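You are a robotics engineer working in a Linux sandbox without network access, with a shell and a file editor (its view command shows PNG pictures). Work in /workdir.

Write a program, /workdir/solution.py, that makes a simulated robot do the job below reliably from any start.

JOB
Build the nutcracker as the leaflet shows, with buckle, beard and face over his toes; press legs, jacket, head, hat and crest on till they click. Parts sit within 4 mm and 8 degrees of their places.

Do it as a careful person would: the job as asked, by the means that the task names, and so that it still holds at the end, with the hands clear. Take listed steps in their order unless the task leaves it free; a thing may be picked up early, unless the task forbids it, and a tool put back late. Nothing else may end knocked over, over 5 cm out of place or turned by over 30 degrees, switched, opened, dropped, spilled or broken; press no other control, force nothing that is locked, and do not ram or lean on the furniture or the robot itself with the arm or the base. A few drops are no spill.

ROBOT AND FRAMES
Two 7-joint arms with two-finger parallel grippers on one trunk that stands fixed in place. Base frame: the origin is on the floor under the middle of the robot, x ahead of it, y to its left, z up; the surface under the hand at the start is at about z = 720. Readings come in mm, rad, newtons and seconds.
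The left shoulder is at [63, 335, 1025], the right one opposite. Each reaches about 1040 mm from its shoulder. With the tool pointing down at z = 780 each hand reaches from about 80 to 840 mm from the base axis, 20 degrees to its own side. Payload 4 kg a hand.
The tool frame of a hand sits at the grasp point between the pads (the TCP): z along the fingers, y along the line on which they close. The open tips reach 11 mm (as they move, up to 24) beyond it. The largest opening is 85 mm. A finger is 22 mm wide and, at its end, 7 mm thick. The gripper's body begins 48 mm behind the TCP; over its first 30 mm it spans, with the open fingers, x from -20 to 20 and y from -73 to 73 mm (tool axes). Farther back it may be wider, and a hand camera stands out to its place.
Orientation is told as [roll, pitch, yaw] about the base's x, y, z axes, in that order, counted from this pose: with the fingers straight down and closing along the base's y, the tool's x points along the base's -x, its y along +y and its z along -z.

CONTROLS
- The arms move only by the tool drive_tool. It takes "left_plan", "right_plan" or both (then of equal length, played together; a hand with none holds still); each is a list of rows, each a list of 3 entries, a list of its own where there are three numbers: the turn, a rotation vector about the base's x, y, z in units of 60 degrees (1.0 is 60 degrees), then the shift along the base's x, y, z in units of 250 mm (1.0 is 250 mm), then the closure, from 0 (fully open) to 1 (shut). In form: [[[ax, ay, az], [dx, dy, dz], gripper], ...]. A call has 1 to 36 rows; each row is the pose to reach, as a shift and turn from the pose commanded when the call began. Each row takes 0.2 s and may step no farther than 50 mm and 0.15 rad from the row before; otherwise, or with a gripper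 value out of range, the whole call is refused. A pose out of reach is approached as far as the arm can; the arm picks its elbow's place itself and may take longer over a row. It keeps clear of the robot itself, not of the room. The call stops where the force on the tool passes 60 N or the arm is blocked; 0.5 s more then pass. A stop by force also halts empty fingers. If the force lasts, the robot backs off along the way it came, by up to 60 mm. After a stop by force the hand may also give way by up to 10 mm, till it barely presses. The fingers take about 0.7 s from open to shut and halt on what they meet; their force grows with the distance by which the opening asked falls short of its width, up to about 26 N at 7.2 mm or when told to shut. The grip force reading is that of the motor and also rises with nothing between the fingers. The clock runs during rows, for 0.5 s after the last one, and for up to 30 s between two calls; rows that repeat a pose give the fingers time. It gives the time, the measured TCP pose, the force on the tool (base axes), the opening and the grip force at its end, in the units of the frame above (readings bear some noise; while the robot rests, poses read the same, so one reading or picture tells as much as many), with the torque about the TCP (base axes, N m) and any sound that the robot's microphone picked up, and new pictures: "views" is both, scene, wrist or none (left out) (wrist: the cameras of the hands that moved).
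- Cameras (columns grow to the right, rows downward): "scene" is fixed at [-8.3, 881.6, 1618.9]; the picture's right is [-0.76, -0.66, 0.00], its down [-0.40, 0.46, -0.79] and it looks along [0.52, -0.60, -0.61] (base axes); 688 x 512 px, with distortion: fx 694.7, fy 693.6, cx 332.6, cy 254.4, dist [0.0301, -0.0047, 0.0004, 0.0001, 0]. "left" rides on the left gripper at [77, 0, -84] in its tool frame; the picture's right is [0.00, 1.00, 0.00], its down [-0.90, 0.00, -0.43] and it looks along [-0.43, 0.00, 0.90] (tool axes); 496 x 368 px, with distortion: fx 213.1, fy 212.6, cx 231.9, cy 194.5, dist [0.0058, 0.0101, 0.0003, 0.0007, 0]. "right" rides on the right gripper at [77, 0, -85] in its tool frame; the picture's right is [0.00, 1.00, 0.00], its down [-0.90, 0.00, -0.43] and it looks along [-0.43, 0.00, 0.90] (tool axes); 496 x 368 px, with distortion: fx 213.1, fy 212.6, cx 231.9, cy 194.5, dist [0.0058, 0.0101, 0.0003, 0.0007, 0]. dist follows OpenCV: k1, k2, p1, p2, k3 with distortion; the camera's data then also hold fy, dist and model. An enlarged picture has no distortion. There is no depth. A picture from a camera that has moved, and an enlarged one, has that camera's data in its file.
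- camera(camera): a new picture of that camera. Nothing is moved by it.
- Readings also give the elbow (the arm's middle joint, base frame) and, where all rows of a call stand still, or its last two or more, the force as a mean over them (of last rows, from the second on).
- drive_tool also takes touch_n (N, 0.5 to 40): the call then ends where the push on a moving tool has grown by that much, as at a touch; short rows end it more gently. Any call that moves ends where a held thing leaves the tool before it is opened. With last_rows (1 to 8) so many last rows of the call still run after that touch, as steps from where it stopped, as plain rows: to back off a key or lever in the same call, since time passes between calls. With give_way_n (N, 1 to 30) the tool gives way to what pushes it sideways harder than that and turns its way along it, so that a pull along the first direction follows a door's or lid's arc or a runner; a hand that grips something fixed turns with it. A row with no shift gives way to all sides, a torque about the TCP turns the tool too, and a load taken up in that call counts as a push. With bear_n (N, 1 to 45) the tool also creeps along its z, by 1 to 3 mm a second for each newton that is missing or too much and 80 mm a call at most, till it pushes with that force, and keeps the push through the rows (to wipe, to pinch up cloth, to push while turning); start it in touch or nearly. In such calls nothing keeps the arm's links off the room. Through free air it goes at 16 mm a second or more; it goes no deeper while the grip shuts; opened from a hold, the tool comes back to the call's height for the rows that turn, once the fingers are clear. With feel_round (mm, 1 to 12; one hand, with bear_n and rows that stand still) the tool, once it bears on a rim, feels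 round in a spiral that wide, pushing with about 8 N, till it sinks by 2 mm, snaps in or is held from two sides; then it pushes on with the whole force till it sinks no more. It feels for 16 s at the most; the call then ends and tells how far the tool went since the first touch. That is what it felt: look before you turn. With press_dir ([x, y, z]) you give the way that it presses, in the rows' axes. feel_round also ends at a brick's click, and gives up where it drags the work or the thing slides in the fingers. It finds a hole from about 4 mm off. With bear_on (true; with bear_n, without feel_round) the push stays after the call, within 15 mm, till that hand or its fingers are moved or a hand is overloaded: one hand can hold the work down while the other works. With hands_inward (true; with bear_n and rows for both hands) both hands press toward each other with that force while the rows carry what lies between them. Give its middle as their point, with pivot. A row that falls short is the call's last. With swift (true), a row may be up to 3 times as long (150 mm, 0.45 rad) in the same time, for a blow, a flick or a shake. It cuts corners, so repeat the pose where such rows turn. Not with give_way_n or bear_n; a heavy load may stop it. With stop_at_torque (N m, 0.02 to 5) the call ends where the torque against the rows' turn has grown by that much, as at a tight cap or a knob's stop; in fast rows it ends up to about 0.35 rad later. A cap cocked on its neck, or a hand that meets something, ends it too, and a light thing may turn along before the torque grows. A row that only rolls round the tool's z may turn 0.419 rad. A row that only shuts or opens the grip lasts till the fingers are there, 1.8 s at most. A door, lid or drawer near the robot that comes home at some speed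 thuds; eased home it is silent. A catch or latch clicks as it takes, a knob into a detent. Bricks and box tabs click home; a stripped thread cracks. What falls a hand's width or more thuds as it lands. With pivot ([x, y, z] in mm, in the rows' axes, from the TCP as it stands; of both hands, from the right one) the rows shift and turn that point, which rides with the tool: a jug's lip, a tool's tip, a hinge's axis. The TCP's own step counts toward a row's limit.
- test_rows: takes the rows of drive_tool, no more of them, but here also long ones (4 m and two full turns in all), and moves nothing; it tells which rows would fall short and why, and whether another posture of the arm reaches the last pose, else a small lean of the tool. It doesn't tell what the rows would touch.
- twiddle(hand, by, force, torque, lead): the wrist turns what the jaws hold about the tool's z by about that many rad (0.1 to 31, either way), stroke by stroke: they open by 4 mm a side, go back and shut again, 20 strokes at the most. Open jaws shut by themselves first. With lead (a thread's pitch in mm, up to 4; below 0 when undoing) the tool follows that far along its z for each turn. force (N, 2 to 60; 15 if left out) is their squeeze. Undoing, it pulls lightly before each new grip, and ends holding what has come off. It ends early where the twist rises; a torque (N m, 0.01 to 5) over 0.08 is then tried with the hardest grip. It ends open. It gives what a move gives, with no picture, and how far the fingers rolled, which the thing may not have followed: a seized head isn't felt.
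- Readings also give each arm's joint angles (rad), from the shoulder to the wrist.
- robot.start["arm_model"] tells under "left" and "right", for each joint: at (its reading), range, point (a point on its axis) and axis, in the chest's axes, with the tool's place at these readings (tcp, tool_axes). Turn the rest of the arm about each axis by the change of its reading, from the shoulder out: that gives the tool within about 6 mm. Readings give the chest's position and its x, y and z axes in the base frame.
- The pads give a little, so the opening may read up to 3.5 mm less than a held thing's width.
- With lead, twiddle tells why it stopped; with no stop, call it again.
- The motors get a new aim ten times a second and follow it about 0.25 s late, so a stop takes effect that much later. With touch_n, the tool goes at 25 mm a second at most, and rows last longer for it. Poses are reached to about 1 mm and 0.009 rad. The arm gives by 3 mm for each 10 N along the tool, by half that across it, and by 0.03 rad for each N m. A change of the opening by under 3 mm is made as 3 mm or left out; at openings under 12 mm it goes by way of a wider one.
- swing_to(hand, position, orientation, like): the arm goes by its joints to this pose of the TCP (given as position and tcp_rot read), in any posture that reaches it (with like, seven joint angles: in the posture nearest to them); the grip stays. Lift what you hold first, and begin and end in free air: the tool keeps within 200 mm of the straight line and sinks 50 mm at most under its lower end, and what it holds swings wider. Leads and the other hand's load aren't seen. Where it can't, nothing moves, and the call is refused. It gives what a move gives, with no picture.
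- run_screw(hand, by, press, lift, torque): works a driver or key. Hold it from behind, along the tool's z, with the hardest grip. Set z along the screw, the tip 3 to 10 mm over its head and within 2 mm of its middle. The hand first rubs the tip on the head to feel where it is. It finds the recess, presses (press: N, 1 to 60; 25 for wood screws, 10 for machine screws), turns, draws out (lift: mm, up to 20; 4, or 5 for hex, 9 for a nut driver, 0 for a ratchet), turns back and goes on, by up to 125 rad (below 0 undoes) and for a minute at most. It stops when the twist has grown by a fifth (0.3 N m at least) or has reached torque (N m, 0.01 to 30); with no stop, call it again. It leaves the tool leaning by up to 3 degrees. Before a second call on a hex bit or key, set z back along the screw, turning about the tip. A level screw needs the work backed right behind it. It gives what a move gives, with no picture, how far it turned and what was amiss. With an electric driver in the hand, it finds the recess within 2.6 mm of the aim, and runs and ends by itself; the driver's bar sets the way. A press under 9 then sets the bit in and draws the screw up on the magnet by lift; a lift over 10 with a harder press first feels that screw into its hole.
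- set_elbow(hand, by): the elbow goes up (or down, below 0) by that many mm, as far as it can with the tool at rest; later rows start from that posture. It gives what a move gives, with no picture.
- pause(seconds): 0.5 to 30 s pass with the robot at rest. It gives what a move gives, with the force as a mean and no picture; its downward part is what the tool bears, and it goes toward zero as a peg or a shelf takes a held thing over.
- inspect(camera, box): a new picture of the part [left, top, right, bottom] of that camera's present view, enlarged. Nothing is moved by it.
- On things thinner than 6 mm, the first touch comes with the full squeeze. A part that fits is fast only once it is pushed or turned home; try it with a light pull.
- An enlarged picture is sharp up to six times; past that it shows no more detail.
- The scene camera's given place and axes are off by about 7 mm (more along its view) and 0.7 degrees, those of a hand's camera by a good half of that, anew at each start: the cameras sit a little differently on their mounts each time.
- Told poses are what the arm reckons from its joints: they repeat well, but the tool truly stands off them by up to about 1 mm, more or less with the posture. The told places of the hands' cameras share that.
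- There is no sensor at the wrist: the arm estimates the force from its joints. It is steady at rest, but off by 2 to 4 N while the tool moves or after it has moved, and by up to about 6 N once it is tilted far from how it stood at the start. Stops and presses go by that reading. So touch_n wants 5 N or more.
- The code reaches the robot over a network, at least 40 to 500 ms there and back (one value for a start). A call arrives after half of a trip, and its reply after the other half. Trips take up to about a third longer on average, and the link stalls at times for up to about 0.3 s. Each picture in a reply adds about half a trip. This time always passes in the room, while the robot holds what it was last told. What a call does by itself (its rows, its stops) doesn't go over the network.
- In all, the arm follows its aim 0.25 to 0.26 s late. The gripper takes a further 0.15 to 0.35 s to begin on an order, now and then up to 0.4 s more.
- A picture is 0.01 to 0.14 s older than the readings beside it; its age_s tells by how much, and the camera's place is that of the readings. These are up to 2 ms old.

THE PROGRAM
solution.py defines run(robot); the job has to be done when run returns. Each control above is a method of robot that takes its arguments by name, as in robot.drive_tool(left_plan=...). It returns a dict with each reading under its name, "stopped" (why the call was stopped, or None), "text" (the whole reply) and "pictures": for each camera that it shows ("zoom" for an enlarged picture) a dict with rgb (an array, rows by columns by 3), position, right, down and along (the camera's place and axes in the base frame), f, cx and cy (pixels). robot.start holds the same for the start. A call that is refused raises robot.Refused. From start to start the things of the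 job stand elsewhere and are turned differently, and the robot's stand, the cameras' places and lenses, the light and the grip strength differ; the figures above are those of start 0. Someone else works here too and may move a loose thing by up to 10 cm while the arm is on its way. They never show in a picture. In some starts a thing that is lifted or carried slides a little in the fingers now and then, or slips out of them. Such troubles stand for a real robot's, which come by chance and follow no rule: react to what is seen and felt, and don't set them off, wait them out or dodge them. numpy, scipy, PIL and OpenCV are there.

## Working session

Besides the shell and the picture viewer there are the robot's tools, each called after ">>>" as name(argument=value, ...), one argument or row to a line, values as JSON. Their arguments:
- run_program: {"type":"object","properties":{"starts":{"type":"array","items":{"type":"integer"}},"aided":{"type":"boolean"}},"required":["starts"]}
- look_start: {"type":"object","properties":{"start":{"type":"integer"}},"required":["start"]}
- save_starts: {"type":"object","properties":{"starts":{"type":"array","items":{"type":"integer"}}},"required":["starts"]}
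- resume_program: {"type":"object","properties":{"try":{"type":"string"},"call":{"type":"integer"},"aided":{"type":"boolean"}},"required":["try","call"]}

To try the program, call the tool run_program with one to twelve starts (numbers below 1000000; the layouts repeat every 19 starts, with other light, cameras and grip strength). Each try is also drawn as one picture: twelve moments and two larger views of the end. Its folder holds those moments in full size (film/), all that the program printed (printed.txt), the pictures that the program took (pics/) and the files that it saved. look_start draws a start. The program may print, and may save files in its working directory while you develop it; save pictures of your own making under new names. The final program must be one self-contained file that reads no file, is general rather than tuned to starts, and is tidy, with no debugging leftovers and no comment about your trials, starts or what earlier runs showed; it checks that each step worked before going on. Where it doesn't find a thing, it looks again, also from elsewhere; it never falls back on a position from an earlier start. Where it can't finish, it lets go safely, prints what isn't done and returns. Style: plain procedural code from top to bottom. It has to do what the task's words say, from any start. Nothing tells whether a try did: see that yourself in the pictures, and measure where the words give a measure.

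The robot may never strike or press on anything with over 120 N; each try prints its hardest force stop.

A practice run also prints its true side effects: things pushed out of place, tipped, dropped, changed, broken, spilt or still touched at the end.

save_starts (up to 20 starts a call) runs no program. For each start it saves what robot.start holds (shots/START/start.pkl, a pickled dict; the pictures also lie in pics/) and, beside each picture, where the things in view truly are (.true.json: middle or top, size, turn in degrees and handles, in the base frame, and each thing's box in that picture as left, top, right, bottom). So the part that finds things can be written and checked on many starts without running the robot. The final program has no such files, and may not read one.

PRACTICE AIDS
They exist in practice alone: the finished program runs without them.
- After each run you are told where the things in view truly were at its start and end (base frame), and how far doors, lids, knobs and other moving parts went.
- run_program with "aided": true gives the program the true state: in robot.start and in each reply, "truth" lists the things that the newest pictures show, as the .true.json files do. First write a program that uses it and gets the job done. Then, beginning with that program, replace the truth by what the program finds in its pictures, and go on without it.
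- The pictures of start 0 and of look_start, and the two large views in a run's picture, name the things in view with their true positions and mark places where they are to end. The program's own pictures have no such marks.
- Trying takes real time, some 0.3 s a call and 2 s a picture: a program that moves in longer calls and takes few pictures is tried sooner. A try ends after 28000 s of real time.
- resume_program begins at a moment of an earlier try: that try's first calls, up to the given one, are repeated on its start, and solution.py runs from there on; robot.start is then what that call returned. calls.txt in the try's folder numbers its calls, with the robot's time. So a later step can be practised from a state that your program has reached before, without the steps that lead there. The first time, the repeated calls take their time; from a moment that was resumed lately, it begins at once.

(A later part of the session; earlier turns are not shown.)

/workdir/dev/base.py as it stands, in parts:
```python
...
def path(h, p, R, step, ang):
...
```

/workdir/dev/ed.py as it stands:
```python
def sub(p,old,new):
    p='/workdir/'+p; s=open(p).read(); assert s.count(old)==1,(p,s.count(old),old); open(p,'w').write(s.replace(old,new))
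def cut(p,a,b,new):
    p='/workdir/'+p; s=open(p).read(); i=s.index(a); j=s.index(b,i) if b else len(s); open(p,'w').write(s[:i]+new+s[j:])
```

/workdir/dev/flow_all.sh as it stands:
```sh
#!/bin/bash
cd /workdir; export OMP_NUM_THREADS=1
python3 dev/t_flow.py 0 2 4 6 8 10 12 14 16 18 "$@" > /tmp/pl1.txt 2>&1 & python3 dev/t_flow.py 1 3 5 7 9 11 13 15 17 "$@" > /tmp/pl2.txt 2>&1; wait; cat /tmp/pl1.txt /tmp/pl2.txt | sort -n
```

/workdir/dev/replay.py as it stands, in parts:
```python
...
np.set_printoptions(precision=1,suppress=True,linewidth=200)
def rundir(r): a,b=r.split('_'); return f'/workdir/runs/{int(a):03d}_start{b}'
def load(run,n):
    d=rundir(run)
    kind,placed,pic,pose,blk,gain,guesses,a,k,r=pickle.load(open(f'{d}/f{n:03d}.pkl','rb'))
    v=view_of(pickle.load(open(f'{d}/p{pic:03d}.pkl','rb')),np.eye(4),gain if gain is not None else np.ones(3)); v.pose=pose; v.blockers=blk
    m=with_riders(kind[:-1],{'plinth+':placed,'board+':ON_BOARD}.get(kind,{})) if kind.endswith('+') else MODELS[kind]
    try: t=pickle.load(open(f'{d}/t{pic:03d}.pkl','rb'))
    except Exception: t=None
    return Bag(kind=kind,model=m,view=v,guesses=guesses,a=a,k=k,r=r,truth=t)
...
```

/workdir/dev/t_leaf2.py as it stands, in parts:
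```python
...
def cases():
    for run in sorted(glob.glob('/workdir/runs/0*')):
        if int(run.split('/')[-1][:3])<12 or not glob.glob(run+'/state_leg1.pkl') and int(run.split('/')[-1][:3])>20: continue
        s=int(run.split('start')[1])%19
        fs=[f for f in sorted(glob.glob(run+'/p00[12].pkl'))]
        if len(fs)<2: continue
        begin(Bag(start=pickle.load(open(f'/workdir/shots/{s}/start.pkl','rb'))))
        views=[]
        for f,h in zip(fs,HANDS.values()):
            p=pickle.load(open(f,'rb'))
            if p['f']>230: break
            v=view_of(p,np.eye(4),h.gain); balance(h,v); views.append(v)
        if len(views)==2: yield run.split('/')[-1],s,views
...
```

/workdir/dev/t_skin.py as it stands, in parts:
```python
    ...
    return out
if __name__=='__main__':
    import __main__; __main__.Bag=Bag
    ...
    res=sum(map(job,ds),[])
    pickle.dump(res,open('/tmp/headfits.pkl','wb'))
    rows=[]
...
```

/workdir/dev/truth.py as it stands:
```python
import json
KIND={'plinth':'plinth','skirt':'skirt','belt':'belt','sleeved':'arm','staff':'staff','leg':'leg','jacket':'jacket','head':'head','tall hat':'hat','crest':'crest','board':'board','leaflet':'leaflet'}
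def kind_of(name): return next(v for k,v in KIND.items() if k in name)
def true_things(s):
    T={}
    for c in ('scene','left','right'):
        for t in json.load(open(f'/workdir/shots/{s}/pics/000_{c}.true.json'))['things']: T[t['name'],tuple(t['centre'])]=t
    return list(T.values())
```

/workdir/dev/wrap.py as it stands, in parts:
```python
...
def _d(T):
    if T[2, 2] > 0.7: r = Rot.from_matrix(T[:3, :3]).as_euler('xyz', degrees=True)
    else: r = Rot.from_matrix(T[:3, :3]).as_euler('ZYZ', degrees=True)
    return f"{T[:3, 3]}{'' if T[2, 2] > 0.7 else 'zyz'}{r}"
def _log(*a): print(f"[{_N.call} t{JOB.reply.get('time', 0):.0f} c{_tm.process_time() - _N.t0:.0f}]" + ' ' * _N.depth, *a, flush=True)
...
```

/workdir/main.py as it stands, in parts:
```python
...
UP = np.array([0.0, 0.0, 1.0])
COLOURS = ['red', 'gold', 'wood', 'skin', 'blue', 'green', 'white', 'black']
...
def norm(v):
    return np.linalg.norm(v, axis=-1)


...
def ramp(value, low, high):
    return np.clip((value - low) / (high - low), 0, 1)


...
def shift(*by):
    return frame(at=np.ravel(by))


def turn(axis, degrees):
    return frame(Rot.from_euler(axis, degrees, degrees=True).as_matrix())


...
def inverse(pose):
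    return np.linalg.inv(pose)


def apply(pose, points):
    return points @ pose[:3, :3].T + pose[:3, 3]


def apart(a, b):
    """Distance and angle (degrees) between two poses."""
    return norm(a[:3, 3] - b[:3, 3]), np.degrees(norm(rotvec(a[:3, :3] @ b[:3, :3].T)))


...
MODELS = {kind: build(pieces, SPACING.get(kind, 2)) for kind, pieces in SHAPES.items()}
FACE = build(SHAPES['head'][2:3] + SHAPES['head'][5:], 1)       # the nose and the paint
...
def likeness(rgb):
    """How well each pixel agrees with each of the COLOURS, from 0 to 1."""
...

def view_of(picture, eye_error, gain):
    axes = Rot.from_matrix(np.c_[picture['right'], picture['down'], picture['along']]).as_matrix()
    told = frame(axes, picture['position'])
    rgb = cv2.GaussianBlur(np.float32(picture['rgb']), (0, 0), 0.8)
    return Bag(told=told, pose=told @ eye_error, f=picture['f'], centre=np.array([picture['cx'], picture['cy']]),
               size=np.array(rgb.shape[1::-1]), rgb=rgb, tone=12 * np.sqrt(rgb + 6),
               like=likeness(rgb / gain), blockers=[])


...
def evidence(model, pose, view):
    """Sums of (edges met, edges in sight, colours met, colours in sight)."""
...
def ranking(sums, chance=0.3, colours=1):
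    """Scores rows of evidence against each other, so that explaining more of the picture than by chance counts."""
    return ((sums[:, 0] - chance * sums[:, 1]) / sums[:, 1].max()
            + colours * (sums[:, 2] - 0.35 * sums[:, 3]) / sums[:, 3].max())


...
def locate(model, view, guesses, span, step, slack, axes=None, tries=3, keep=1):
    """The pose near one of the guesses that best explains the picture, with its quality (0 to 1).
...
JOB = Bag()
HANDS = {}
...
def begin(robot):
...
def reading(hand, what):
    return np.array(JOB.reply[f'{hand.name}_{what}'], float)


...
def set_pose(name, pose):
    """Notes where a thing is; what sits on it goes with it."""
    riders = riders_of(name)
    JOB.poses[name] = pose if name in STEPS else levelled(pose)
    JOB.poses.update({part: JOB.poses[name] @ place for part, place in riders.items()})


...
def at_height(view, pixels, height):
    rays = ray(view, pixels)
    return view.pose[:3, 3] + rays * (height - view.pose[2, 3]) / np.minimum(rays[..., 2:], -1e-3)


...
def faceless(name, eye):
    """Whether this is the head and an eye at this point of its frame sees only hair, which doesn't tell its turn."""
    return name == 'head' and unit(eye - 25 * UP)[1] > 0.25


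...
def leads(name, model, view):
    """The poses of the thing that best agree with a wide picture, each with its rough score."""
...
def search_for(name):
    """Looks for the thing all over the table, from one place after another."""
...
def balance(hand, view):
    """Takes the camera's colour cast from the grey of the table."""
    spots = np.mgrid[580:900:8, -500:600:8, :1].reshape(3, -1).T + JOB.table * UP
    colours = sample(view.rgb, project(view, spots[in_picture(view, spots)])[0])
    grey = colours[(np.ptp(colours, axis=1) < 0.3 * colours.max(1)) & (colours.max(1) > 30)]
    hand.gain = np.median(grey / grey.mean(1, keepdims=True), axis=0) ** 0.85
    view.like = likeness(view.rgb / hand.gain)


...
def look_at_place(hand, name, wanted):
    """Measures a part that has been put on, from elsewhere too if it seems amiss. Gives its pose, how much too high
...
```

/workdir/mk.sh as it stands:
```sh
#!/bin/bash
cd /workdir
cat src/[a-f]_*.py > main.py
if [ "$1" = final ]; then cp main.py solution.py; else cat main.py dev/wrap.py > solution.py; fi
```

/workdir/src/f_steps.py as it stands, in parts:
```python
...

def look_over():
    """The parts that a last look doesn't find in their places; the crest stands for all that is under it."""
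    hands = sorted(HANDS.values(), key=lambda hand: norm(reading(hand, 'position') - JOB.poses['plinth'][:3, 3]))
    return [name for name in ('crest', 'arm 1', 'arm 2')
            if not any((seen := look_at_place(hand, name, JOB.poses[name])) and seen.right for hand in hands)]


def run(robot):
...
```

```bash
cd /workdir; cat dev/t_leads.py; cat dev/ed.py; sed -n 80,140p dev/wrap.py; grep -n "set_pose\|> find\|< find\|> survey\|> search" runs/061_start427/printed.txt | head -40; sed -n 125,142p src/a_shapes.py
```

```text
import pickle,numpy as np,sys,glob,time,re
sys.path.insert(0,'/workdir'); sys.path.insert(0,'/workdir/dev')
from main import *
from truth import true_things, kind_of as tk
np.set_printoptions(precision=2,suppress=True)
for run in sys.argv[1:]:
    s=int(run.split('start')[1])%19
    begin(Bag(start=pickle.load(open(f'/workdir/shots/{s}/start.pkl','rb'))))
    wide=[f for f in sorted(glob.glob(run+'/p*.pkl')) if pickle.load(open(f,'rb'))['f']<230][:2]
    views=[]
    for f,h in zip(wide,HANDS.values()):
        v=view_of(pickle.load(open(f,'rb')),np.eye(4),h.gain); balance(h,v); views.append(v)
    T={}
    for f in wide:
        for t in pickle.load(open(f[:-8]+'t'+f[-7:],'rb')): T[tk(t['name'])]=t
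    for name in ['leaflet','board','plinth',*LOOSE]:
        t0=time.time(); m=with_riders(name,ON_BOARD if name=='board' else {})
        L=sorted([l for v in views for l in leads(name,m,v)],key=lambda l:-l[1])
        c=T.get(name,{}).get('centre',[0,0,0])
        print(run[-8:],name,f'{time.time()-t0:.1f}s',[(round(float(sc),2),int(norm((apply(p,MODELS[name].middle)-c)[:2]))) for p,sc in L[:5]])
        set_pose(name,L[0][0])
        if name=='board': JOB.poses.update({part: JOB.poses['board'] @ place for part, place in ON_BOARD.items()})
def sub(p,old,new):
    p='/workdir/'+p; s=open(p).read(); assert s.count(old)==1,(p,s.count(old),old); open(p,'w').write(s.replace(old,new))
def cut(p,a,b,new):
    p='/workdir/'+p; s=open(p).read(); i=s.index(a); j=s.index(b,i) if b else len(s); open(p,'w').write(s[:i]+new+s[j:])
_trace('travel', lambda r, hand, goal, *a, **k: f"{r} {hand.name}")
for _n in 'fit_part take set_down put_on lose search_for find calibrate park make_sure look_at_part push_down put_aside holds_steady nudge_clear look_on_figure'.split(): _trace(_n, None)
_fit_part = fit_part
def fit_part(name):
    if name in JOB.placed: return
    _pk.dump((_N.call, {k: v for k, v in vars(JOB).items() if k not in ('robot', 'reply', 'grips', 'shunned')}, {h: {k: v for k, v in vars(x).items() if k != 'lens'} for h, x in HANDS.items()}), open(f"state_{name.replace(' ', '')}.pkl", 'wb'))
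    return _fit_part(name)
_run = _main = run
def run(robot):
    _stdout = _sys.stdout; _N.robot = robot
    _sys.stdout = open('log.txt', 'w')
    try:
        if _os.path.exists('/workdir/dev/hook.py'):
            exec(open('/workdir/dev/hook.py').read(), globals())
        _run(_Rec(robot))
    finally:
        _sys.stdout.close(); _sys.stdout = _stdout
        print(''.join(l for l in open('log.txt') if not l.startswith('['))[-600:])
            turned('gold', (10.6, -7.4), (10.6, 0), at=(7.7, 0), sides=20),
            turned('red', (9.15, -53), (10.4, -7.4), at=(7.7, 0), sides=20),
            turned('gold', (9.25, -60.5), (9.25, -53), at=(7.7, 0), sides=20),
            turned('white', (0.5, -76.3), (7.75, -72), (8.6, -66.3), (6.3, -60.5), at=(7.7, 0), sides=16)],
    'head': [turned('white', (27.2, 2), (27.2, 21), (24.2, 40.7), sides=20, arc=(-15, 195)),
             turned('skin', (22.6, 0), (23.6, 1), (24, 41), (23, 42), sides=32),
             squared('skin', (3.6, 5.5, 18, -25.5), (1.5, 2, 31, -22)),
             turned('wood', (6, 42), (6, 51.5), (4.5, 53), sides=16), squared('hole', (8.3, 8.3, 0)),
             painted(23.7, [(-22, 2.9), (22, 2.9), (22, 9.8), (-22, 9.8)]),
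             *pair(lambda x: painted(23.8, [(42.5 * x, 19.4), (20 * x, 17.4), (9 * x, 17.3), (9 * x, 13.2),
                                            (27.5 * x, 12.8)]), 1),
             *pair(lambda x: painted(23.9, [(x + 5.8 * np.cos(a), 27.6 + 2.9 * np.sin(a))
                                            for a in np.arange(17) * 0.37]), 23)],
    'hat': [turned('gold', (26, 0), (26, 7.6), sides=32), turned('blue', (26, 7.6), (25, 8.9), (27.4, 34.7), sides=32),
            turned('gold', (27.4, 34.7), (28.1, 38.9), sides=32), turned('blue', (28.1, 38.9), (27, 40), sides=32),
            turned('wood', (3.5, 40), (3.5, 47.8), (2.3, 49), sides=12), turned('hole', (7.2, 0), sides=16)],
    'crest': [turned('gold', (9, 0), (9, 9.4), (6.35, 12.3), (9, 15.7), (9.5, 20.4), (6.9, 25.2), (1.7, 28.3), sides=20),
              turned('hole', (4.9, 0), sides=12)],
```

```bash
cd /workdir; pkill -f t_flow; cat > dev/t_skin2.py <<'E'
import os; os.environ['OMP_NUM_THREADS']=os.environ['OPENBLAS_NUM_THREADS']='1'
import sys,glob,json,os,time; sys.path.insert(0,'/workdir'); sys.path.insert(0,'/workdir/dev')
from replay import *
cv2.setNumThreads(1)
from multiprocessing import Pool
def variant(v,gain,k):
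    like=likeness(v.rgb/gain)
    hue,sat,val=cv2.split(cv2.cvtColor(np.float32(v.rgb/gain/255),cv2.COLOR_RGB2HSV))
    if k==1: like[...,3]=np.maximum(like[...,3],0.8*ramp(val,0.7,0.9)*ramp(sat,0.2,0.12))
    if k==2: like[...,3]=np.maximum(like[...,3],likeness(v.rgb)[...,3]*ramp(val,0.55,0.8))
    v.like=like
heads=pickle.load(open('/tmp/headfits.pkl','rb'))
def job(r):
    d=glob.glob('/workdir/runs/'+r)[0]; run=d.split('/')[-1].replace('start','')
    mine=[h for h in heads if h[0]==d]
    first=mine[0]; good=max(mine[:4],key=lambda h:h[3]); T=good[4]
    st=sorted(glob.glob(d+'/state_leg1.pkl'))
    _,J,H=pickle.load(open(st[0],'rb'))
    vars(JOB).update(J); JOB.fallen=set(); JOB.shunned=[]
    JOB.poses={k:p for k,p in JOB.poses.items() if k not in('head','crest')}
    wide=[f for f in sorted(glob.glob(d+'/p*.pkl'))[:first[2]] if pickle.load(open(f,'rb'))['f']<230][-2:]
    out=r+f' z{T[2,2]:.1f}'
    for k in range(3):
        L=[]
        for f in wide:
            p=pickle.load(open(f,'rb')); h=H['left' if p['position'][1]>0 else 'right']
            v=view_of(p,h['eye_error'],h['gain']); variant(v,h['gain'],k); L+=leads('head',MODELS['head'],v)
        L.sort(key=lambda l:-l[1]); c=apply(T,27*UP)
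        ok=[norm((apply(p,27*UP)-c)[:2])<25 for p,s in L]
        rank=ok.index(True) if any(ok) else -1
        out+=f' | r{rank} {L[rank][1] if rank>=0 else 0:.2f}/{max([s for (p,s),o in zip(L,ok) if not o],default=0):.2f}'
        for hh in mine[:2]:
            F=load(run,hh[1]); variant(F.view,hh[5],k)
            fit=locate(F.model,F.view,F.guesses,*F.a,**F.k); dd=apart(fit.pose,T)
            out+=f' q{fit.quality:.2f}({min(dd[0],99):.0f},{dd[1]:.0f})'
    print(out,flush=True)
if __name__=='__main__':
    with Pool(2) as P: P.map(job,sys.argv[1:],1)
E
time timeout 560 python3 dev/t_skin2.py 044_start309 052_start423 059_start465 061_start427 036_start209 048_start404 048_start410 044_start314 038_start300 048_start403 036_start201 038_start301 048_start409 059_start472 048_start408 059_start468 052_start416 056_start449 061_start453 048_start411 044_start311 052_start422 056_start442 059_start466
```

```text
044_start309 z1.0 | r0 1.41/1.27 q0.75(1,3) q0.80(0,0) | r0 1.56/1.43 q0.75(1,3) q0.85(0,0) | r0 1.64/1.32 q0.76(1,3) q0.88(0,0)
052_start423 z1.0 | r0 1.49/1.23 q0.78(0,0) q0.74(2,3) | r0 1.59/1.51 q0.88(0,0) q0.86(2,3) | r0 1.66/1.33 q0.84(0,0) q0.84(2,3)
061_start427 z1.0 | r0 1.51/1.22 q0.68(2,11) q0.79(0,0) | r0 1.55/1.49 q0.88(2,2) q0.79(0,0) | r0 1.60/1.35 q0.92(2,2) q0.82(0,0)
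059_start465 z1.0 | r0 1.54/1.08 q0.63(3,16) q0.89(0,0) | r0 1.57/1.49 q0.87(3,2) q0.89(0,0) | r0 1.72/1.30 q0.84(3,16) q0.89(0,0)
036_start209 z1.0 | r0 1.44/1.22 q0.75(0,0) q0.59(99,178) | r0 1.57/1.52 q0.82(0,0) q0.59(99,178) | r0 1.69/1.22 q0.91(0,0) q0.59(99,178)
048_start404 z1.0 | r0 1.50/1.30 q0.51(37,125) q0.81(0,0) | r0 1.58/1.48 q0.82(1,3) q0.89(0,0) | r0 1.53/1.31 q0.51(37,125) q0.84(0,0)
048_start410 z1.0 | r0 1.44/1.25 q0.69(0,0) q0.39(99,90) | r0 1.45/1.43 q0.85(0,0) q0.39(99,90) | r0 1.68/1.28 q0.90(0,0) q0.39(99,90)
044_start314 z1.0 | r0 1.47/1.27 q0.70(0,0) q0.42(99,143) | r0 1.54/1.39 q0.84(0,0) q0.42(99,143) | r0 1.48/1.27 q0.84(0,0) q0.42(99,143)
038_start300 z1.0 | r0 1.53/1.27 q0.66(0,0) q0.44(99,139) | r0 1.57/1.44 q0.81(0,0) q0.44(99,139) | r0 1.74/1.45 q0.82(0,0) q0.44(99,139)
048_start403 z1.0 | r1 1.38/1.39 q0.56(99,105) q0.79(0,0) | r0 1.54/1.53 q0.56(99,104) q0.88(0,0) | r0 1.63/1.41 q0.56(99,105) q0.91(0,0)
036_start201 z1.0 | r0 1.57/1.22 q0.73(0,0) q0.34(99,90) | r0 1.68/1.47 q0.87(0,0) q0.34(99,90) | r0 1.68/1.33 q0.79(0,0) q0.34(99,90)
038_start301 z1.0 | r0 1.60/1.23 q0.92(0,0) q0.76(5,3) | r0 1.69/1.42 q0.92(0,0) q0.84(5,3) | r0 1.78/1.27 q0.93(0,0) q0.84(5,3)
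048_start409 z1.0 | r0 1.45/1.31 q0.67(0,0) q0.35(99,91) | r0 1.53/1.43 q0.77(0,0) q0.35(99,91) | r0 1.69/1.41 q0.82(0,0) q0.35(99,91)
059_start472 z1.0 | r0 1.46/1.11 q0.83(0,0) q0.75(3,1) | r0 1.64/1.45 q0.88(0,0) q0.80(3,1) | r0 1.72/1.29 q0.90(0,0) q0.88(3,1)
048_start408 z1.0 | r0 1.54/1.24 q0.78(0,0) | r0 1.63/1.51 q0.87(0,0) | r0 1.72/1.24 q0.88(0,0)
059_start468 z1.0 | r0 1.35/1.27 q0.80(0,0) q0.41(99,106) | r1 1.48/1.51 q0.84(0,0) q0.41(99,106) | r0 1.50/1.44 q0.87(0,0) q0.41(99,95)
052_start416 z1.0 | r0 1.59/1.27 q0.82(0,0) | r0 1.68/1.45 q0.84(0,0) | r0 1.76/1.27 q0.90(0,0)
061_start453 z1.0 | r0 1.63/1.10 q0.84(0,0) | r0 1.65/1.40 q0.84(0,0) | r0 1.72/1.44 q0.86(0,0)
056_start449 z1.0 | r0 1.50/1.28 q0.85(0,0) q0.49(99,107) | r0 1.58/1.47 q0.87(0,0) q0.49(99,107) | r0 1.68/1.28 q0.89(0,0) q0.49(99,107)
048_start411 z1.0 | r0 1.71/1.27 q0.89(0,0) | r0 1.71/1.48 q0.89(0,0) | r0 1.73/1.27 q0.89(0,0)
044_start311 z1.0 | r0 1.69/1.19 q0.92(0,0) | r0 1.69/1.46 q0.92(0,0) | r0 1.68/1.19 q0.92(0,0)
052_start422 z1.0 | r0 1.73/1.40 q0.87(0,0) | r0 1.73/1.54 q0.87(0,0) | r0 1.74/1.45 q0.87(0,0)
056_start442 z1.0 | r0 1.62/1.23 q0.93(0,0) | r0 1.64/1.44 q0.93(0,0) | r0 1.71/1.23 q0.93(0,0)
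059_start466 z1.0 | r0 1.74/1.27 q0.92(0,0) | r0 1.74/1.42 q0.92(0,0) | r0 1.74/1.27 q0.92(0,0)
real	3m20.882s
user	6m22.497s
sys	0m4.077s
```

```bash
cd /workdir; python3 - <<'E'
import sys; sys.path.insert(0,'dev')
from ed import sub
sub('src/b_vision.py','''def view_of(picture, eye_error, gain):''','''def colours_in(rgb, gain):
    """The likeness with the camera's colour cast taken off. Brightly lit skin is so pale that it would lose its
    colour with the cast, so it also counts as the camera saw it."""
    like, skin, light = likeness(rgb / gain), COLOURS.index('skin'), rgb / gain / 255
    pale = np.maximum(likeness(rgb)[..., skin] * ramp(light.max(2), 0.7, 0.85), 0.6 * ramp(light.min(2), 0.8, 0.9))
    like[..., skin] = np.maximum(like[..., skin], pale)
    return like


def view_of(picture, eye_error, gain):''')
sub('src/b_vision.py','like=likeness(rgb / gain), blockers=[])','like=colours_in(rgb, gain), blockers=[])')
sub('src/d_look.py','view.like = likeness(view.rgb / hand.gain)','view.like = colours_in(view.rgb, hand.gain)')
E
cat src/[a-f]_*.py > main.py
cat > dev/t_skin3.py <<'E'
import os; os.environ['OMP_NUM_THREADS']=os.environ['OPENBLAS_NUM_THREADS']='1'
import sys,glob,json,os,time; sys.path.insert(0,'/workdir'); sys.path.insert(0,'/workdir/dev')
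from replay import *
cv2.setNumThreads(1)
from multiprocessing import Pool
def job(d):
    out=[]; run=d.split('/')[-1].replace('start',''); seen=set()
    for f in sorted(glob.glob(d+'/f*.pkl'))[::-1]:
        kind,placed,pic,pose,blk,gain,guesses,a,k,r=pickle.load(open(f,'rb'))
        if kind not in('head','head+') or gain is None or r.quality<0.6 or pic in seen: continue
        seen.add(pic)
        F=load(run,int(f[-7:-4])); t=[t for t in F.truth or [] if t['name'].endswith('head')]
        if not t or norm(apply(r.pose,MODELS['head'].middle)-t[0]['centre'])>8: continue
        P=r.pose
        if P[2,2]>0.9:
            yaw=np.degrees(np.arctan2(P[1,0],P[0,0])); P=P@turn('z',t[0]['yaw']-yaw)
        row=[run,int(f[-7:-4]),P[2,2],faceless('head',apply(inverse(P),pose[:3,3]))]
        for like in (likeness(F.view.rgb/gain),F.view.like):
            F.view.like=like
            angles=np.r_[0:360:15]
            face,whole=[np.array([evidence(m,P@turn('z',x),F.view) for x in angles]) for m in (FACE,MODELS['head'])]
            w=ranking(whole); tot=ranking(face,0.5,0.25)+0.4*w
            e,c=whole[0,0]/whole[0,1],whole[0,2]/whole[0,3]
            row+=[e**.6*max(c,ramp(e,.7,1))**.4, tot[[0,1,-1]].max()-tot[3:-2].max(), w[[0,1,-1]].max()-w[3:-2].max()]
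        out.append(row)
    return out
if __name__=='__main__':
    ds=[d for d in sorted(glob.glob('/workdir/runs/0[4-6]*_*')) if glob.glob(d+'/t001.pkl')]
    print(len(ds)); t0=time.time(); rows=[]
    with Pool(2) as P:
        for o in P.imap_unordered(job,ds[::-1]):
            rows+=o
            if time.time()-t0>170: break
    pickle.dump(rows,open('/tmp/skin3.pkl','wb'))
    A=np.array([r[2:] for r in rows],float); np.set_printoptions(precision=3)
    for nm,m in (('standing face',(A[:,0]>.9)&(A[:,1]==0)),('standing back',(A[:,0]>.9)&(A[:,1]==1)),('lying',A[:,0]<.9)):
        print(nm,m.sum())
        for j,w in enumerate(('quality','faced margin','whole margin')):
            print('  ',w,np.percentile(A[m,2+j],[0,2,10,50]),np.percentile(A[m,5+j],[0,2,10,50]),'diff',np.percentile(A[m,5+j]-A[m,2+j],[0,2,50,98,100]))
    for r in sorted(rows,key=lambda r:r[8]-r[5])[:8]: print(r[:2],np.array(r[2:],float))
E
time timeout 400 python3 dev/t_skin3.py; python3 dev/t_498.py
```

```text
105
standing face 489
   quality [0.654 0.736 0.799 0.878] [0.654 0.743 0.805 0.886] diff [0.    0.    0.    0.063 0.176]
   faced margin [-0.185  0.026  0.215  0.474] [-0.177  0.026  0.208  0.468] diff [-0.07  -0.03   0.     0.005  0.026]
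   whole margin [-0.071 -0.029  0.016  0.162] [-0.071 -0.026  0.017  0.16 ] diff [-0.021 -0.012  0.     0.008  0.012]
standing back 41
   quality [0.689 0.694 0.768 0.844] [0.689 0.694 0.768 0.872] diff [0.    0.    0.    0.076 0.08 ]
   faced margin [-0.005 -0.004 -0.002  0.006] [-0.005 -0.004 -0.002  0.005] diff [-0.001 -0.001  0.     0.001  0.002]
   whole margin [-0.011 -0.009 -0.005  0.015] [-0.011 -0.009 -0.005  0.014] diff [-0.003 -0.003  0.     0.002  0.005]
lying 4
   quality [0.772 0.774 0.783 0.811] [0.777 0.78  0.795 0.843] diff [0.005 0.006 0.026 0.034 0.034]
   faced margin [0.415 0.424 0.462 0.572] [0.42  0.43  0.469 0.592] diff [0.005 0.006 0.016 0.028 0.029]
   whole margin [0.095 0.096 0.097 0.117] [0.111 0.113 0.122 0.156] diff [0.01  0.011 0.032 0.053 0.054]
['054_432', 109] [1.    0.    0.874 0.475 0.167 0.874 0.405 0.167]
['059_468', 111] [1.    0.    0.884 0.629 0.209 0.912 0.565 0.21 ]
['052_423', 85] [1.    0.    0.913 0.555 0.155 0.934 0.51  0.141]
['059_470', 103] [1.    0.    0.896 0.544 0.272 0.896 0.5   0.272]
['056_444', 100] [1.    0.    0.874 0.49  0.21  0.88  0.45  0.213]
['058_452', 117] [1.    0.    0.864 0.485 0.184 0.864 0.444 0.183]
['058_463', 95] [1.    0.    0.874 0.456 0.188 0.876 0.422 0.189]
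['052_413', 87] [1.    0.    0.88  0.518 0.197 0.88  0.485 0.199]
[1.1 1.  0.9] [1.1 1.  0.9]
372 [512.4, -117.9, 933.1] [0.4234, 0.3614, -0.8307] 809.3 [235 200 165]
[626.4 -24.7 747. ] 0.9379605199763803 0.928516946481696 0.9523062728459698 [625.7 -24.8 721.9] 0.9999705130385544 1.0
376 [563.7, -79.1, 1136.7] [0.0838, -0.0002, -0.9965] 1225.0 [232 202 158]
[626.6 -24.7 747. ] 0.8809891775552132 0.8354410774341087 0.9540094921311982 [629.2 -24.6 722.8] 0.9999838468999771 1.0
398 [603.3, -300.0, 1137.0] [0.0459, -0.003, -0.999] 1266.2 [233 193 155]
[633.1 -27.9 747. ] 0.8976920358121505 0.8667869923081551 0.9461279067648684 [630.5 -26.4 725.3] 0.9999828450654051 1.0
375 [563.6, -79.1, 1136.8] [(array([627.8, -26.1, 720. ]), np.float64(1.63)), (array([624.1, 336.3, 751.7]), np.float64(1.06)), (array([798.1, 200.2, 742.4]), np.float64(1.12)), (array([720.5, 360.6, 767.8]), np.float64(1.05)), (array([777.4, 301.8, 743.6]), np.float64(1.14)), (array([ 804.9, -172.8,  768. ]), np.float64(1.18))]
384 [563.4, 80.0, 1136.0] [(array([625.7, -21.8, 720. ]), np.float64(1.45)), (array([779.3, 500.8, 743.6]), np.float64(1.22)), (array([ 525.1, -359.1,  743.6]), np.float64(1.23)), (array([ 525.1, -316.7,  743.6]), np.float64(1.34)), (array([ 581.2, -223.5,  754.9]), np.float64(1.23)), (array([502.5, 317.2, 720. ]), np.float64(1.14))]
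396 [603.3, -300.0, 1137.3] [(array([630.3, -25.8, 720. ]), np.float64(1.65)), (array([ 910.3, -106.7,  754.9]), np.float64(1.32)), (array([ 827.6, -373.5,  751.7]), np.float64(1.1)), (array([ 822.5, -372.6,  754.9]), np.float64(1.12)), (array([ 809. , -189.9,  754.9]), np.float64(1.32)), (array([ 839.8, -167.1,  742.4]), np.float64(1.28))]
['red', 'gold', 'wood', 'skin', 'blue', 'green', 'white', 'black']
real	2m53.527s
user	5m39.449s
sys	0m1.429s
```

```bash
cd /workdir; cat > /tmp/q.py <<'E'
import sys; sys.path.insert(0,'/workdir/dev')
from t_498 import *
R='062_start498'
st=pickle.load(open('/workdir/shots/0/start.pkl','rb')); begin(Bag(start=st))
for c in (357,362,365,372):
    j=pic(R,c); v=view_of(j,np.eye(4),np.ones(3))
    for h in HANDS.values():
        T=v.told@inverse(h.mount); print(c,h.name,T[:3,3],T[:3,2].round(2).tolist())
R='062_start504'
for c,g in ((378,0),(383,0),(393,0)):
    j=pic(R,c); v=view_of(j,np.eye(4),np.array([1.04,1,.95]))
    print(c,j['position'])
    if c==378:
        ctr=at_height(v,np.array([250,130.]),744)
        gs=[shift(ctr[0],ctr[1],720)@turn('z',y) for y in range(0,360,5)]
        f=locate(MODELS['plinth'],v,gs,(40,40,0),3,(10,10,3,.3,.3,8),tries=6); P=f.pose
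    else: f=locate(MODELS['plinth'],v,[P@turn('z',y) for y in (0,-3,3,-6,6)],(9,9,0),1.5,(4,4,.1,.15,.15,3),keep=5)
    print(c,round(f.quality,2),f.pose[:3,3],np.degrees(np.arctan2(f.pose[1,0],f.pose[0,0])).round(1))
E
python3 /tmp/q.py
```

```text
357 left [ 817.  -265.6  757.8] [0.32, -0.27, -0.91]
357 right [ 817.1 -266.2  756.7] [0.32, -0.28, -0.91]
362 left [ 818.4 -265.7  788.1] [0.32, -0.29, -0.9]
362 right [ 818.5 -266.4  787. ] [0.32, -0.29, -0.9]
365 left [ 586.    38.8 1034.3] [0.65, 0.57, -0.51]
365 right [ 587.    39.2 1033.7] [0.65, 0.57, -0.51]
372 left [538.6 -97.3 824.5] [0.64, 0.57, -0.51]
372 right [539.6 -97.  823.9] [0.64, 0.57, -0.51]
378 [573.9, -64.5, 859.5]
378 0.76 [647.4  90.4 715.7] 67.7
383 [580.3, -70.2, 819.9]
383 0.84 [647.   90.7 715.7] 67.6
393 [532.3, -105.0, 842.0]
393 0.73 [643.   88.6 715.6] 64.3
```

```bash
cd /workdir; python3 - <<'E'
import sys; sys.path.insert(0,'dev')
from ed import sub, cut
cut('src/f_steps.py','def look_over():','def run(robot):','''def out_of_place(names):
    """Those of these parts that neither hand's camera finds in their places."""
    JOB.shunned = []
    hands = sorted(HANDS.values(), key=lambda hand: norm(reading(hand, 'position') - JOB.poses['plinth'][:3, 3]))
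    return [name for name in names
            if not any((seen := look_at_place(hand, name, JOB.poses[name])) and seen.right for hand in hands)]


def look_over():
    """The parts that a last look doesn't find in their places; the crest stands for all that is under it."""
    amiss = out_of_place(['crest', 'arm 1', 'arm 2'])
    if amiss:
        search_for('plinth')       # it may have slid with all that is on it
    return out_of_place(amiss)


''')
E
cat > dev/hook.py <<'E'
_look_over = look_over
def look_over():
    _log('HOOK plinth', _d(JOB.poses['plinth']))
    set_pose('plinth', shift(4, 4, 0) @ JOB.poses['plinth'] @ turn('z', 3))
    r = _look_over()
    _log('HOOK plinth after', _d(JOB.poses['plinth']), r)
    return r
E
./mk.sh; python3 -c "import solution"
```

```text
(no output)
```

>>> run_program(
  starts=[498,504,465],
  aided=true,
)

```text
start 498: the program ran to its end; ended at 848 s after 539 calls; force stops 0; side effects: none; picture: runs/063_start498/film.png
truly, at the start (base frame, mm): nutcracker plinth middle [679.0, 127.0, 738.0], turned 82.0 degrees; coat skirt middle [682.0, -10.0, 746.0], turned -165.0 degrees; buckled belt middle [682.0, 457.0, 746.0], turned -85.0 degrees; sleeved arm middle [761.0, 388.0, 795.0], turned -85.0 degrees; sleeved arm middle [755.0, 451.0, 795.0], turned 95.0 degrees; parade staff middle [624.0, 447.0, 810.0], turned -85.0 degrees; booted leg middle [604.0, 344.0, 780.0], turned -85.0 degrees; booted leg middle [664.0, 350.0, 780.0], turned -85.0 degrees; braided jacket middle [592.0, -128.0, 747.0], turned -118.0 degrees; painted head middle [818.0, -272.0, 746.0], turned 3.0 degrees; tall hat middle [689.0, -169.0, 744.0], turned 83.0 degrees; hat crest middle [879.0, -201.0, 729.0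], turned -175.0 degrees; nutcracker parts board middle [683.0, 412.0, 775.0], turned -85.0 degrees
truly, at the end (base frame, mm): nutcracker plinth middle [679.0, 127.0, 738.0], turned 82.0 degrees; coat skirt middle [679.0, 127.0, 838.0], turned -98.0 degrees; buckled belt middle [680.0, 127.0, 846.0], turned 82.0 degrees; sleeved arm middle [684.0, 159.0, 874.0], turned 82.0 degrees; sleeved arm middle [674.0, 96.0, 874.0], turned -98.0 degrees; parade staff middle [701.0, 76.0, 812.0], turned 38.0 degrees; booted leg middle [681.0, 141.0, 784.0], turned 171.0 degrees; booted leg middle [677.0, 113.0, 784.0], turned -83.0 degrees; braided jacket middle [675.0, 128.0, 890.0], turned 82.0 degrees; painted head middle [683.0, 127.0, 944.0], turned 82.0 degrees; tall hat middle [679.0, 127.0, 984.0], turned 165.0 degrees; hat crest middle [679.0, 127.0, 1013.0], turned -74.0 degrees; nutcracker parts board middle [683.0, 412.0, 775.0], turned -84.0 degrees
The nutcracker is built.

start 504: the program ran to its end; ended at 761 s after 476 calls; force stops 0; side effects: none; picture: runs/063_start504/film.png
truly, at the start (base frame, mm): nutcracker plinth middle [646.0, 93.0, 738.0], turned 68.0 degrees; coat skirt middle [570.0, -130.0, 746.0], turned -141.0 degrees; buckled belt middle [691.0, 488.0, 746.0], turned -92.0 degrees; sleeved arm middle [759.0, 409.0, 795.0], turned -92.0 degrees; sleeved arm middle [762.0, 472.0, 795.0], turned 88.0 degrees; parade staff middle [632.0, 485.0, 810.0], turned -92.0 degrees; booted leg middle [598.0, 386.0, 780.0], turned -92.0 degrees; booted leg middle [658.0, 384.0, 780.0], turned -92.0 degrees; braided jacket middle [874.0, -242.0, 747.0], turned -126.0 degrees; painted head middle [668.0, -250.0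, 746.0], turned -44.0 degrees; tall hat middle [681.0, -75.0, 744.0], turned 28.0 degrees; hat crest middle [806.0, -181.0, 729.0], turned 100.0 degrees; nutcracker parts board middle [686.0, 443.0, 775.0], turned -92.0 degrees
truly, at the end (base frame, mm): nutcracker plinth middle [646.0, 93.0, 738.0], turned 68.0 degrees; coat skirt middle [646.0, 92.0, 838.0], turned -111.0 degrees; buckled belt middle [647.0, 92.0, 846.0], turned 69.0 degrees; sleeved arm middle [658.0, 122.0, 874.0], turned 68.0 degrees; sleeved arm middle [634.0, 63.0, 874.0], turned -112.0 degrees; parade staff middle [654.0, 36.0, 813.0], turned 38.0 degrees; booted leg middle [651.0, 106.0, 784.0], turned 157.0 degrees; booted leg middle [640.0, 79.0, 784.0], turned -98.0 degrees; braided jacket middle [642.0, 94.0, 890.0], turned 68.0 degrees; painted head middle [649.0, 91.0, 944.0], turned 69.0 degrees; tall hat middle [646.0, 92.0, 984.0], turned 64.0 degrees; hat crest middle [646.0, 92.0, 1013.0], turned -113.0 degrees; nutcracker parts board middle [686.0, 443.0, 775.0], turned -92.0 degrees
The nutcracker is built.

start 465: the program ran to its end; ended at 719 s after 440 calls; force stops 0; side effects: none; picture: runs/063_start465/film.png
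truly, at the start (base frame, mm): nutcracker plinth middle [646.0, 75.0, 738.0], turned 4.0 degrees; coat skirt middle [798.0, -258.0, 746.0], turned 172.0 degrees; buckled belt middle [710.0, 435.0, 746.0], turned -98.0 degrees; sleeved arm middle [770.0, 349.0, 795.0], turned -98.0 degrees; sleeved arm middle [779.0, 412.0, 795.0], turned 82.0 degrees; parade staff middle [651.0, 438.0, 810.0], turned -98.0 degrees; booted leg middle [608.0, 343.0, 780.0], turned -98.0 degrees; booted leg middle [667.0, 335.0, 780.0], turned -98.0 degrees; braided jacket middle [703.0, -365.0, 747.0], turned 94.0 degrees; painted head middle [587.0, -158.0, 746.0], turned 113.0 degrees; tall hat middle [697.0, -144.0, 744.0], turned 170.0 degrees; hat crest middle [643.0, -240.0, 729.0], turned -90.0 degrees; nutcracker parts board middle [700.0, 391.0, 775.0], turned -98.0 degrees
truly, at the end (base frame, mm): nutcracker plinth middle [646.0, 75.0, 738.0], turned 4.0 degrees; coat skirt middle [647.0, 75.0, 838.0], turned -175.0 degrees; buckled belt middle [647.0, 74.0, 846.0], turned 5.0 degrees; sleeved arm middle [615.0, 73.0, 874.0], turned -175.0 degrees; sleeved arm middle [678.0, 78.0, 874.0], turned 5.0 degrees; parade staff middle [602.0, 44.0, 812.0], turned 50.0 degrees; booted leg middle [661.0, 76.0, 784.0], turned -70.0 degrees; booted leg middle [632.0, 74.0, 784.0], turned 49.0 degrees; braided jacket middle [646.0, 80.0, 890.0], turned 5.0 degrees; painted head middle [647.0, 72.0, 944.0], turned 4.0 degrees; tall hat middle [647.0, 75.0, 984.0], turned 143.0 degrees; hat crest middle [647.0, 75.0, 1014.0], turned -83.0 degrees; nutcracker parts board middle [700.0, 391.0, 775.0], turned -98.0 degrees
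The nutcracker is built.
```

```bash
cd /workdir; rm dev/hook.py; for s in 498 504 465; do echo == $s; sed -n '/HOOK plinth \[/,/HOOK plinth after/p' runs/063_start$s/log.txt | grep -v ' \. drive\|travel\|test:' | cut -c1-200 | grep -v "= locate f.* \(crest\|arm\)" ; grep -c . runs/063_start$s/log.txt; grep -i "slipp\|feel_round\|put_aside\|search_for" runs/063_start$s/log.txt | cut -c1-400;  grep "locate.* head" runs/063_start$s/log.txt | cut -c1-170; done
```

```text
== 498
[462 t744 c173] HOOK plinth [679.4 126.9 720.3][ 0.   0.  81.8]
[470 t755 c174] = look_at_place [ 679.7  129.3 1000. ][ 0.5 -0.  84.4] high 0.8 right False
[471 t755 c174]   > park left
[474 t758 c174]    . swing l 0 {'hand': 'left', 'position': [430.0, 600.0, 1000.0], 'orientation': [0.0, 0.0872664625997166, 3.141592653589793], 'like': [-0.7, 0.3, 0, 1.7, 0, 1.1, 0.7]} [ 430.1  600.
[480 t774 c174] = look_at_place [ 679.4  128.2 1000.2][ 0.  -0.7 84.4] high 0.9 right False
[480 t774 c175]   > park right
[492 t788 c176] = look_at_place [681.3 164.8 910.6][ 0.5  3.7 84.6] high 1.3 right False
[492 t788 c176]   > park left
[498 t795 c177] = look_at_place [684.  161.5 910.2][-0.3  3.4 84.6] high 1.0 right True
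[498 t795 c177]   > park right
[510 t809 c179] = look_at_place [672.7  94.7 909.9][ -1.    3.1 -98.6] high 0.7 right False
[510 t809 c179]   > park left
[522 t825 c180] = look_at_place [671.6  94.3 911.9][ -0.4   4.3 -97.4] high 2.7 right False
[522 t825 c180] > search_for plinth
[522 t825 c180]   > park right
[528 t833 c180]  > find plinth
[529 t833 c184]   = locate f218 p151 plinth+ q0.79 e0.76 c0.83 n73 [679.3 129.  720.1][-0.2  0.1 82.3] ERR [0.3 2.1 0.6] yaw 0 tilt 0/0
[529 t833 c184]  < find True
[530 t833 c184] = look_at_place [678.7 129.6 998.6][-1.  -0.3 82.1] high -0.5 right True
[534 t840 c184] = look_at_place [673.   95.2 909.7][  0.2   4.3 -97.6] high 0.6 right True
[534 t840 c184] HOOK plinth after [679.3 129.  720.1][ 0.   0.  82.3] []
974
[186 t274 c75]   > search_for plinth
[204 t303 c82]   > search_for plinth
[216 t322 c85]   > search_for plinth
[459 t737 c173]   . drive l 2 {'bear_n': 9, 'feel_round': 4} [689.6  63.7 804.4] F [ 1.4 -2.  -1.6] gap 8.8 j [ 1.   1.4  0.6  0.8 -2.6 -1.3 -2. ] ['the left tool went since the first touch: [-0.6, 0.4, -15.2]', 'stopped in row 2 (left hand): it sank and bears again, or is held from two sides; the commanded pose is now the measured one']
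[522 t825 c180] > search_for plinth
[74 t76 c35]  = locate f26 p30 head+ q0.92 e0.91 c0.94 n613 [ 819.2 -267.   720.3][-0.2 -0.3  3.6] ERR [1.2 3.1 0.9] yaw 1 tilt 0/0
[75 t76 c38]  = locate f27 p31 head+ q0.57 e0.43 c0.89 n613 [ 863.3 -159.8  755.1]zyz[-87.1 106.8 100.2] ERR [46.9 87.4 -0.4] yaw -3 tilt 107/0
[333 t518 c119]    = locate f136 p103 head q0.90 e0.84 c0.99 n3 [ 818.8 -267.6  720.4][-0.1 -0.3  3.1] ERR [0.8 2.5 0.9] yaw 0 tilt 0/0
[333 t518 c120]    = locate f137 p103 head q0.89 e0.84 c0.98 n39 [ 818.6 -267.2  720.3][ -0.3  -0.1 163.7] ERR [1.2 6.5 0.8] yaw 161 tilt 0/0
[335 t524 c121]    = locate f138 p104 head q0.91 e0.87 c0.99 n3 [ 819.1 -268.1  720.3][-0.2 -0.2  2.6] ERR [1.  2.1 0.8] yaw -0 tilt 0/0
[339 t530 c122]    = locate f139 p105 head q0.92 e0.87 c0.99 n1 [ 819.1 -267.4  748. ][-0.5 -0.3  2.7] ERR [0.  1.9 0.5] yaw -0 tilt 1/0
[342 t537 c124]     = locate f140 p106 head q0.75 e0.63 c0.97 n1 [651.7 105.5 953.2][ 0.3 -0.1 83.1] ERR [-1.3  1.2  3.6] yaw 0 tilt 0/1
[342 t537 c124]     = locate f141 p106 head q0.90 e0.85 c0.99 n170 [651.6 105.4 949.4][ 0.1  0.1 82.5] ERR [-1.4  1.3 -0.1] yaw -0 tilt 0/1
[346 t542 c127]     = locate f144 p108 head q0.90 e0.85 c0.98 n1 [680.1 128.8 935.9][-0.4 -0.  81.6] ERR [-1.1  0.5  0.5] yaw -0 tilt 0/0
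[358 t561 c129]    = locate f145 p109 head q0.90 e0.88 c0.95 n1 [680.2 129.1 917.6][ 0.4 -0.1 81.1] ERR [-0.6  1.7  0.1] yaw 0 tilt 0/2
== 504
[391 t656 c150] HOOK plinth [645.2  91.4 720.4][ 0.   0.  67.1]
[398 t662 c151] = look_at_place [645.3  90.9 999.5][ 0.   0.9 69.9] high 0.0 right False
[399 t662 c151]   > park left
[407 t671 c151] = look_at_place [ 645.5   91.6 1000.2][ 0.3 -0.1 69.8] high 0.8 right False
[407 t671 c151]   > park right
[419 t684 c153] = look_at_place [654.3 124.4 911.4][ 0.2  3.7 67.9] high 1.9 right False
[419 t684 c153]   > park left
[431 t698 c155] = look_at_place [658.3 123.7 908.1][ 0.9  4.6 67.9] high -1.3 right False
[431 t698 c155]   > park right
[443 t715 c157] = look_at_place [629.8  58.7 910.4][  -0.6    3.6 -113.6] high 1.0 right False
[443 t715 c157]   > park left
[455 t731 c159] = look_at_place [629.   61.5 912. ][  -0.2    4.  -111.6] high 2.6 right False
[455 t731 c159] > search_for plinth
[455 t731 c159]   > park right
[460 t738 c159]  > find plinth
[461 t738 c162]   = locate f177 p128 plinth+ q0.83 e0.79 c0.90 n73 [645.9  91.7 720.3][-0.1 -0.3 67.4] ERR [-0.1 -1.3  0.8] yaw -1 tilt 0/0
[461 t738 c162]  < find True
[462 t738 c162] = look_at_place [645.   90.5 999.1][ 0.2  0.  67.5] high -0.3 right True
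[466 t746 c163] = look_at_place [656.6 123.1 909.8][ 0.6  3.3 67.2] high 0.5 right True
[471 t755 c163] = look_at_place [630.8  60.3 910. ][  -0.2    4.1 -114.2] high 0.7 right True
[471 t755 c163] HOOK plinth after [645.9  91.7 720.3][ 0.   0.  67.4] []
842
[387 t647 c150]   . drive l 2 {'bear_n': 9, 'feel_round': 4} [642.2  25.4 808.1] F [0.2 0.4 0.6] gap 8.8 j [ 0.7  1.2 -0.3  0.9  1.2  1.5  0.9] ['the left tool went since the first touch: [-2.0, 0.0, -15.1]', 'stopped in row 2 (left hand): it sank and bears again, or is held from two sides; the commanded pose is now the measured one']
[455 t731 c159] > search_for plinth
[62 t68 c31]  = locate f19 p23 head+ q0.91 e0.87 c0.99 n613 [ 669.6 -249.1  720.6][ -0.3  -0.  -44.6] ERR [ 0.3 -0.4  1.1] yaw -1 tilt 0/0
[268 t426 c93]    = locate f92 p78 head q0.96 e0.94 c0.99 n3 [ 669.7 -248.5  720.7][ -0.2  -0.1 -44.6] ERR [0.4 0.2 1.2] yaw -1 tilt 0/0
[268 t426 c94]    = locate f93 p78 head q0.95 e0.92 c0.99 n39 [ 670.  -248.2  720.5][ -0.2   0.2 168.9] ERR [2.3 3.7 1.1] yaw -147 tilt 0/0
[270 t432 c95]    = locate f94 p79 head q0.93 e0.91 c0.96 n3 [ 669.8 -248.6  720.8][ -0.3  -0.1 -45. ] ERR [0.4 0.1 1.3] yaw -1 tilt 0/0
[273 t437 c96]    = locate f95 p80 head q0.92 e0.90 c0.94 n1 [ 669.2 -249.   748.8][ -0.5  -0.2 -44.8] ERR [0.9 0.8 1.3] yaw -1 tilt 1/0
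[276 t444 c98]     = locate f96 p81 head q0.91 e0.87 c0.98 n1 [613.6  76.3 953.7][-0.3  0.3 67. ] ERR [-1.6 -0.3  1.2] yaw -0 tilt 0/1
[280 t449 c100]     = locate f99 p83 head q0.91 e0.86 c0.99 n1 [645.2  91.7 936. ][-0.3  0.1 68.7] ERR [-1.   0.1  1.5] yaw -0 tilt 0/1
[292 t468 c103]    = locate f100 p84 head q0.95 e0.92 c0.99 n1 [645.6  91.9 918.1][ 0.3  0.2 68.6] ERR [-2.4  0.3  0.6] yaw -0 tilt 0/1
== 465
[380 t644 c120] HOOK plinth [646.3  75.4 719.5][0.  0.  4.5]
[387 t650 c120] = look_at_place [647.4  76.1 997.4][0.1 0.1 7. ] high -1.1 right False
[388 t650 c120]   > park left
[396 t660 c121] = look_at_place [647.2  75.6 999. ][-0.5  0.5  7.2] high 0.5 right False
[396 t660 c121]   > park right
[408 t677 c122] = look_at_place [607.3  71.3 911.1][   0.1    3.8 -174.6] high 2.6 right False
[408 t677 c123]   > park left
[413 t684 c123] = look_at_place [615.9  73.2 909.3][  -1.9    4.1 -173.2] high 0.9 right True
[416 t684 c124] = look_at_place None
[419 t684 c125] = look_at_place [678.8  73.1 910.7][-0.2  4.2  6.7] high 2.3 right False
[419 t684 c125] > search_for plinth
[419 t684 c125]   > park right
[424 t696 c126]  > find plinth
[425 t696 c130]   = locate f170 p124 plinth+ q0.84 e0.80 c0.89 n73 [647.4  75.8 719.4][-0.1 -0.1  4.6] ERR [ 1.4  0.8 -0.1] yaw 1 tilt 0/0
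[425 t696 c130]  < find True
[426 t696 c131] = look_at_place [646.4  76.  998.6][-0.2 -0.3  4.9] high 0.3 right True
[436 t714 c132] = look_at_place [678.9  79.3 908.9][0.5 3.6 4.6] high 0.6 right True
[436 t714 c132] HOOK plinth after [647.4  75.8 719.4][0.  0.  4.6] []
788
[419 t684 c125] > search_for plinth
[67 t80 c32]  = locate f21 p25 head+ q0.91 e0.88 c0.95 n613 [ 583.8 -158.6  719.7][ -0.3  -0.2 113.7] ERR [-1.5  0.   0.2] yaw 1 tilt 0/0
[278 t470 c95]    = locate f99 p80 head q0.93 e0.89 c0.99 n3 [ 584.2 -158.9  719.5][ -0.5  -0.1 113.4] ERR [-1.2 -0.2  0. ] yaw 0 tilt 0/0
[278 t470 c96]    = locate f100 p80 head q0.93 e0.89 c0.99 n39 [ 584.2 -158.9  719.5][ -0.5  -0.1 113.4] ERR [-1.2 -0.2  0. ] yaw 0 tilt 0/0
[280 t476 c97]    = locate f101 p81 head q0.94 e0.92 c0.98 n3 [ 584.3 -159.1  719.2][ -0.5   0.  113.6] ERR [-1.2 -0.4 -0.2] yaw 1 tilt 0/0
[283 t482 c98]    = locate f102 p82 head q0.94 e0.92 c0.97 n1 [ 584.5 -160.   747. ][ -0.5   0.  113.4] ERR [-0.9 -0.3 -0.5] yaw 0 tilt 1/0
[286 t490 c100]     = locate f103 p83 head q0.92 e0.92 c0.92 n1 [658.2 142.6 952.1][-0.3  0.   4.9] ERR [-0.6  1.8 -1.3] yaw -0 tilt 0/0
[290 t496 c103]     = locate f106 p85 head q0.93 e0.93 c0.93 n1 [646.7  76.3 934.7][-0.2  0.1  4.9] ERR [-0.1  2.4 -0.8] yaw -0 tilt 0/0
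[304 t520 c105]    = locate f107 p86 head q0.94 e0.90 c0.99 n1 [646.4  75.2 916.3][-0.6  0.1  4.3] ERR [-0.4  1.5 -1.1] yaw 0 tilt 1/0
```

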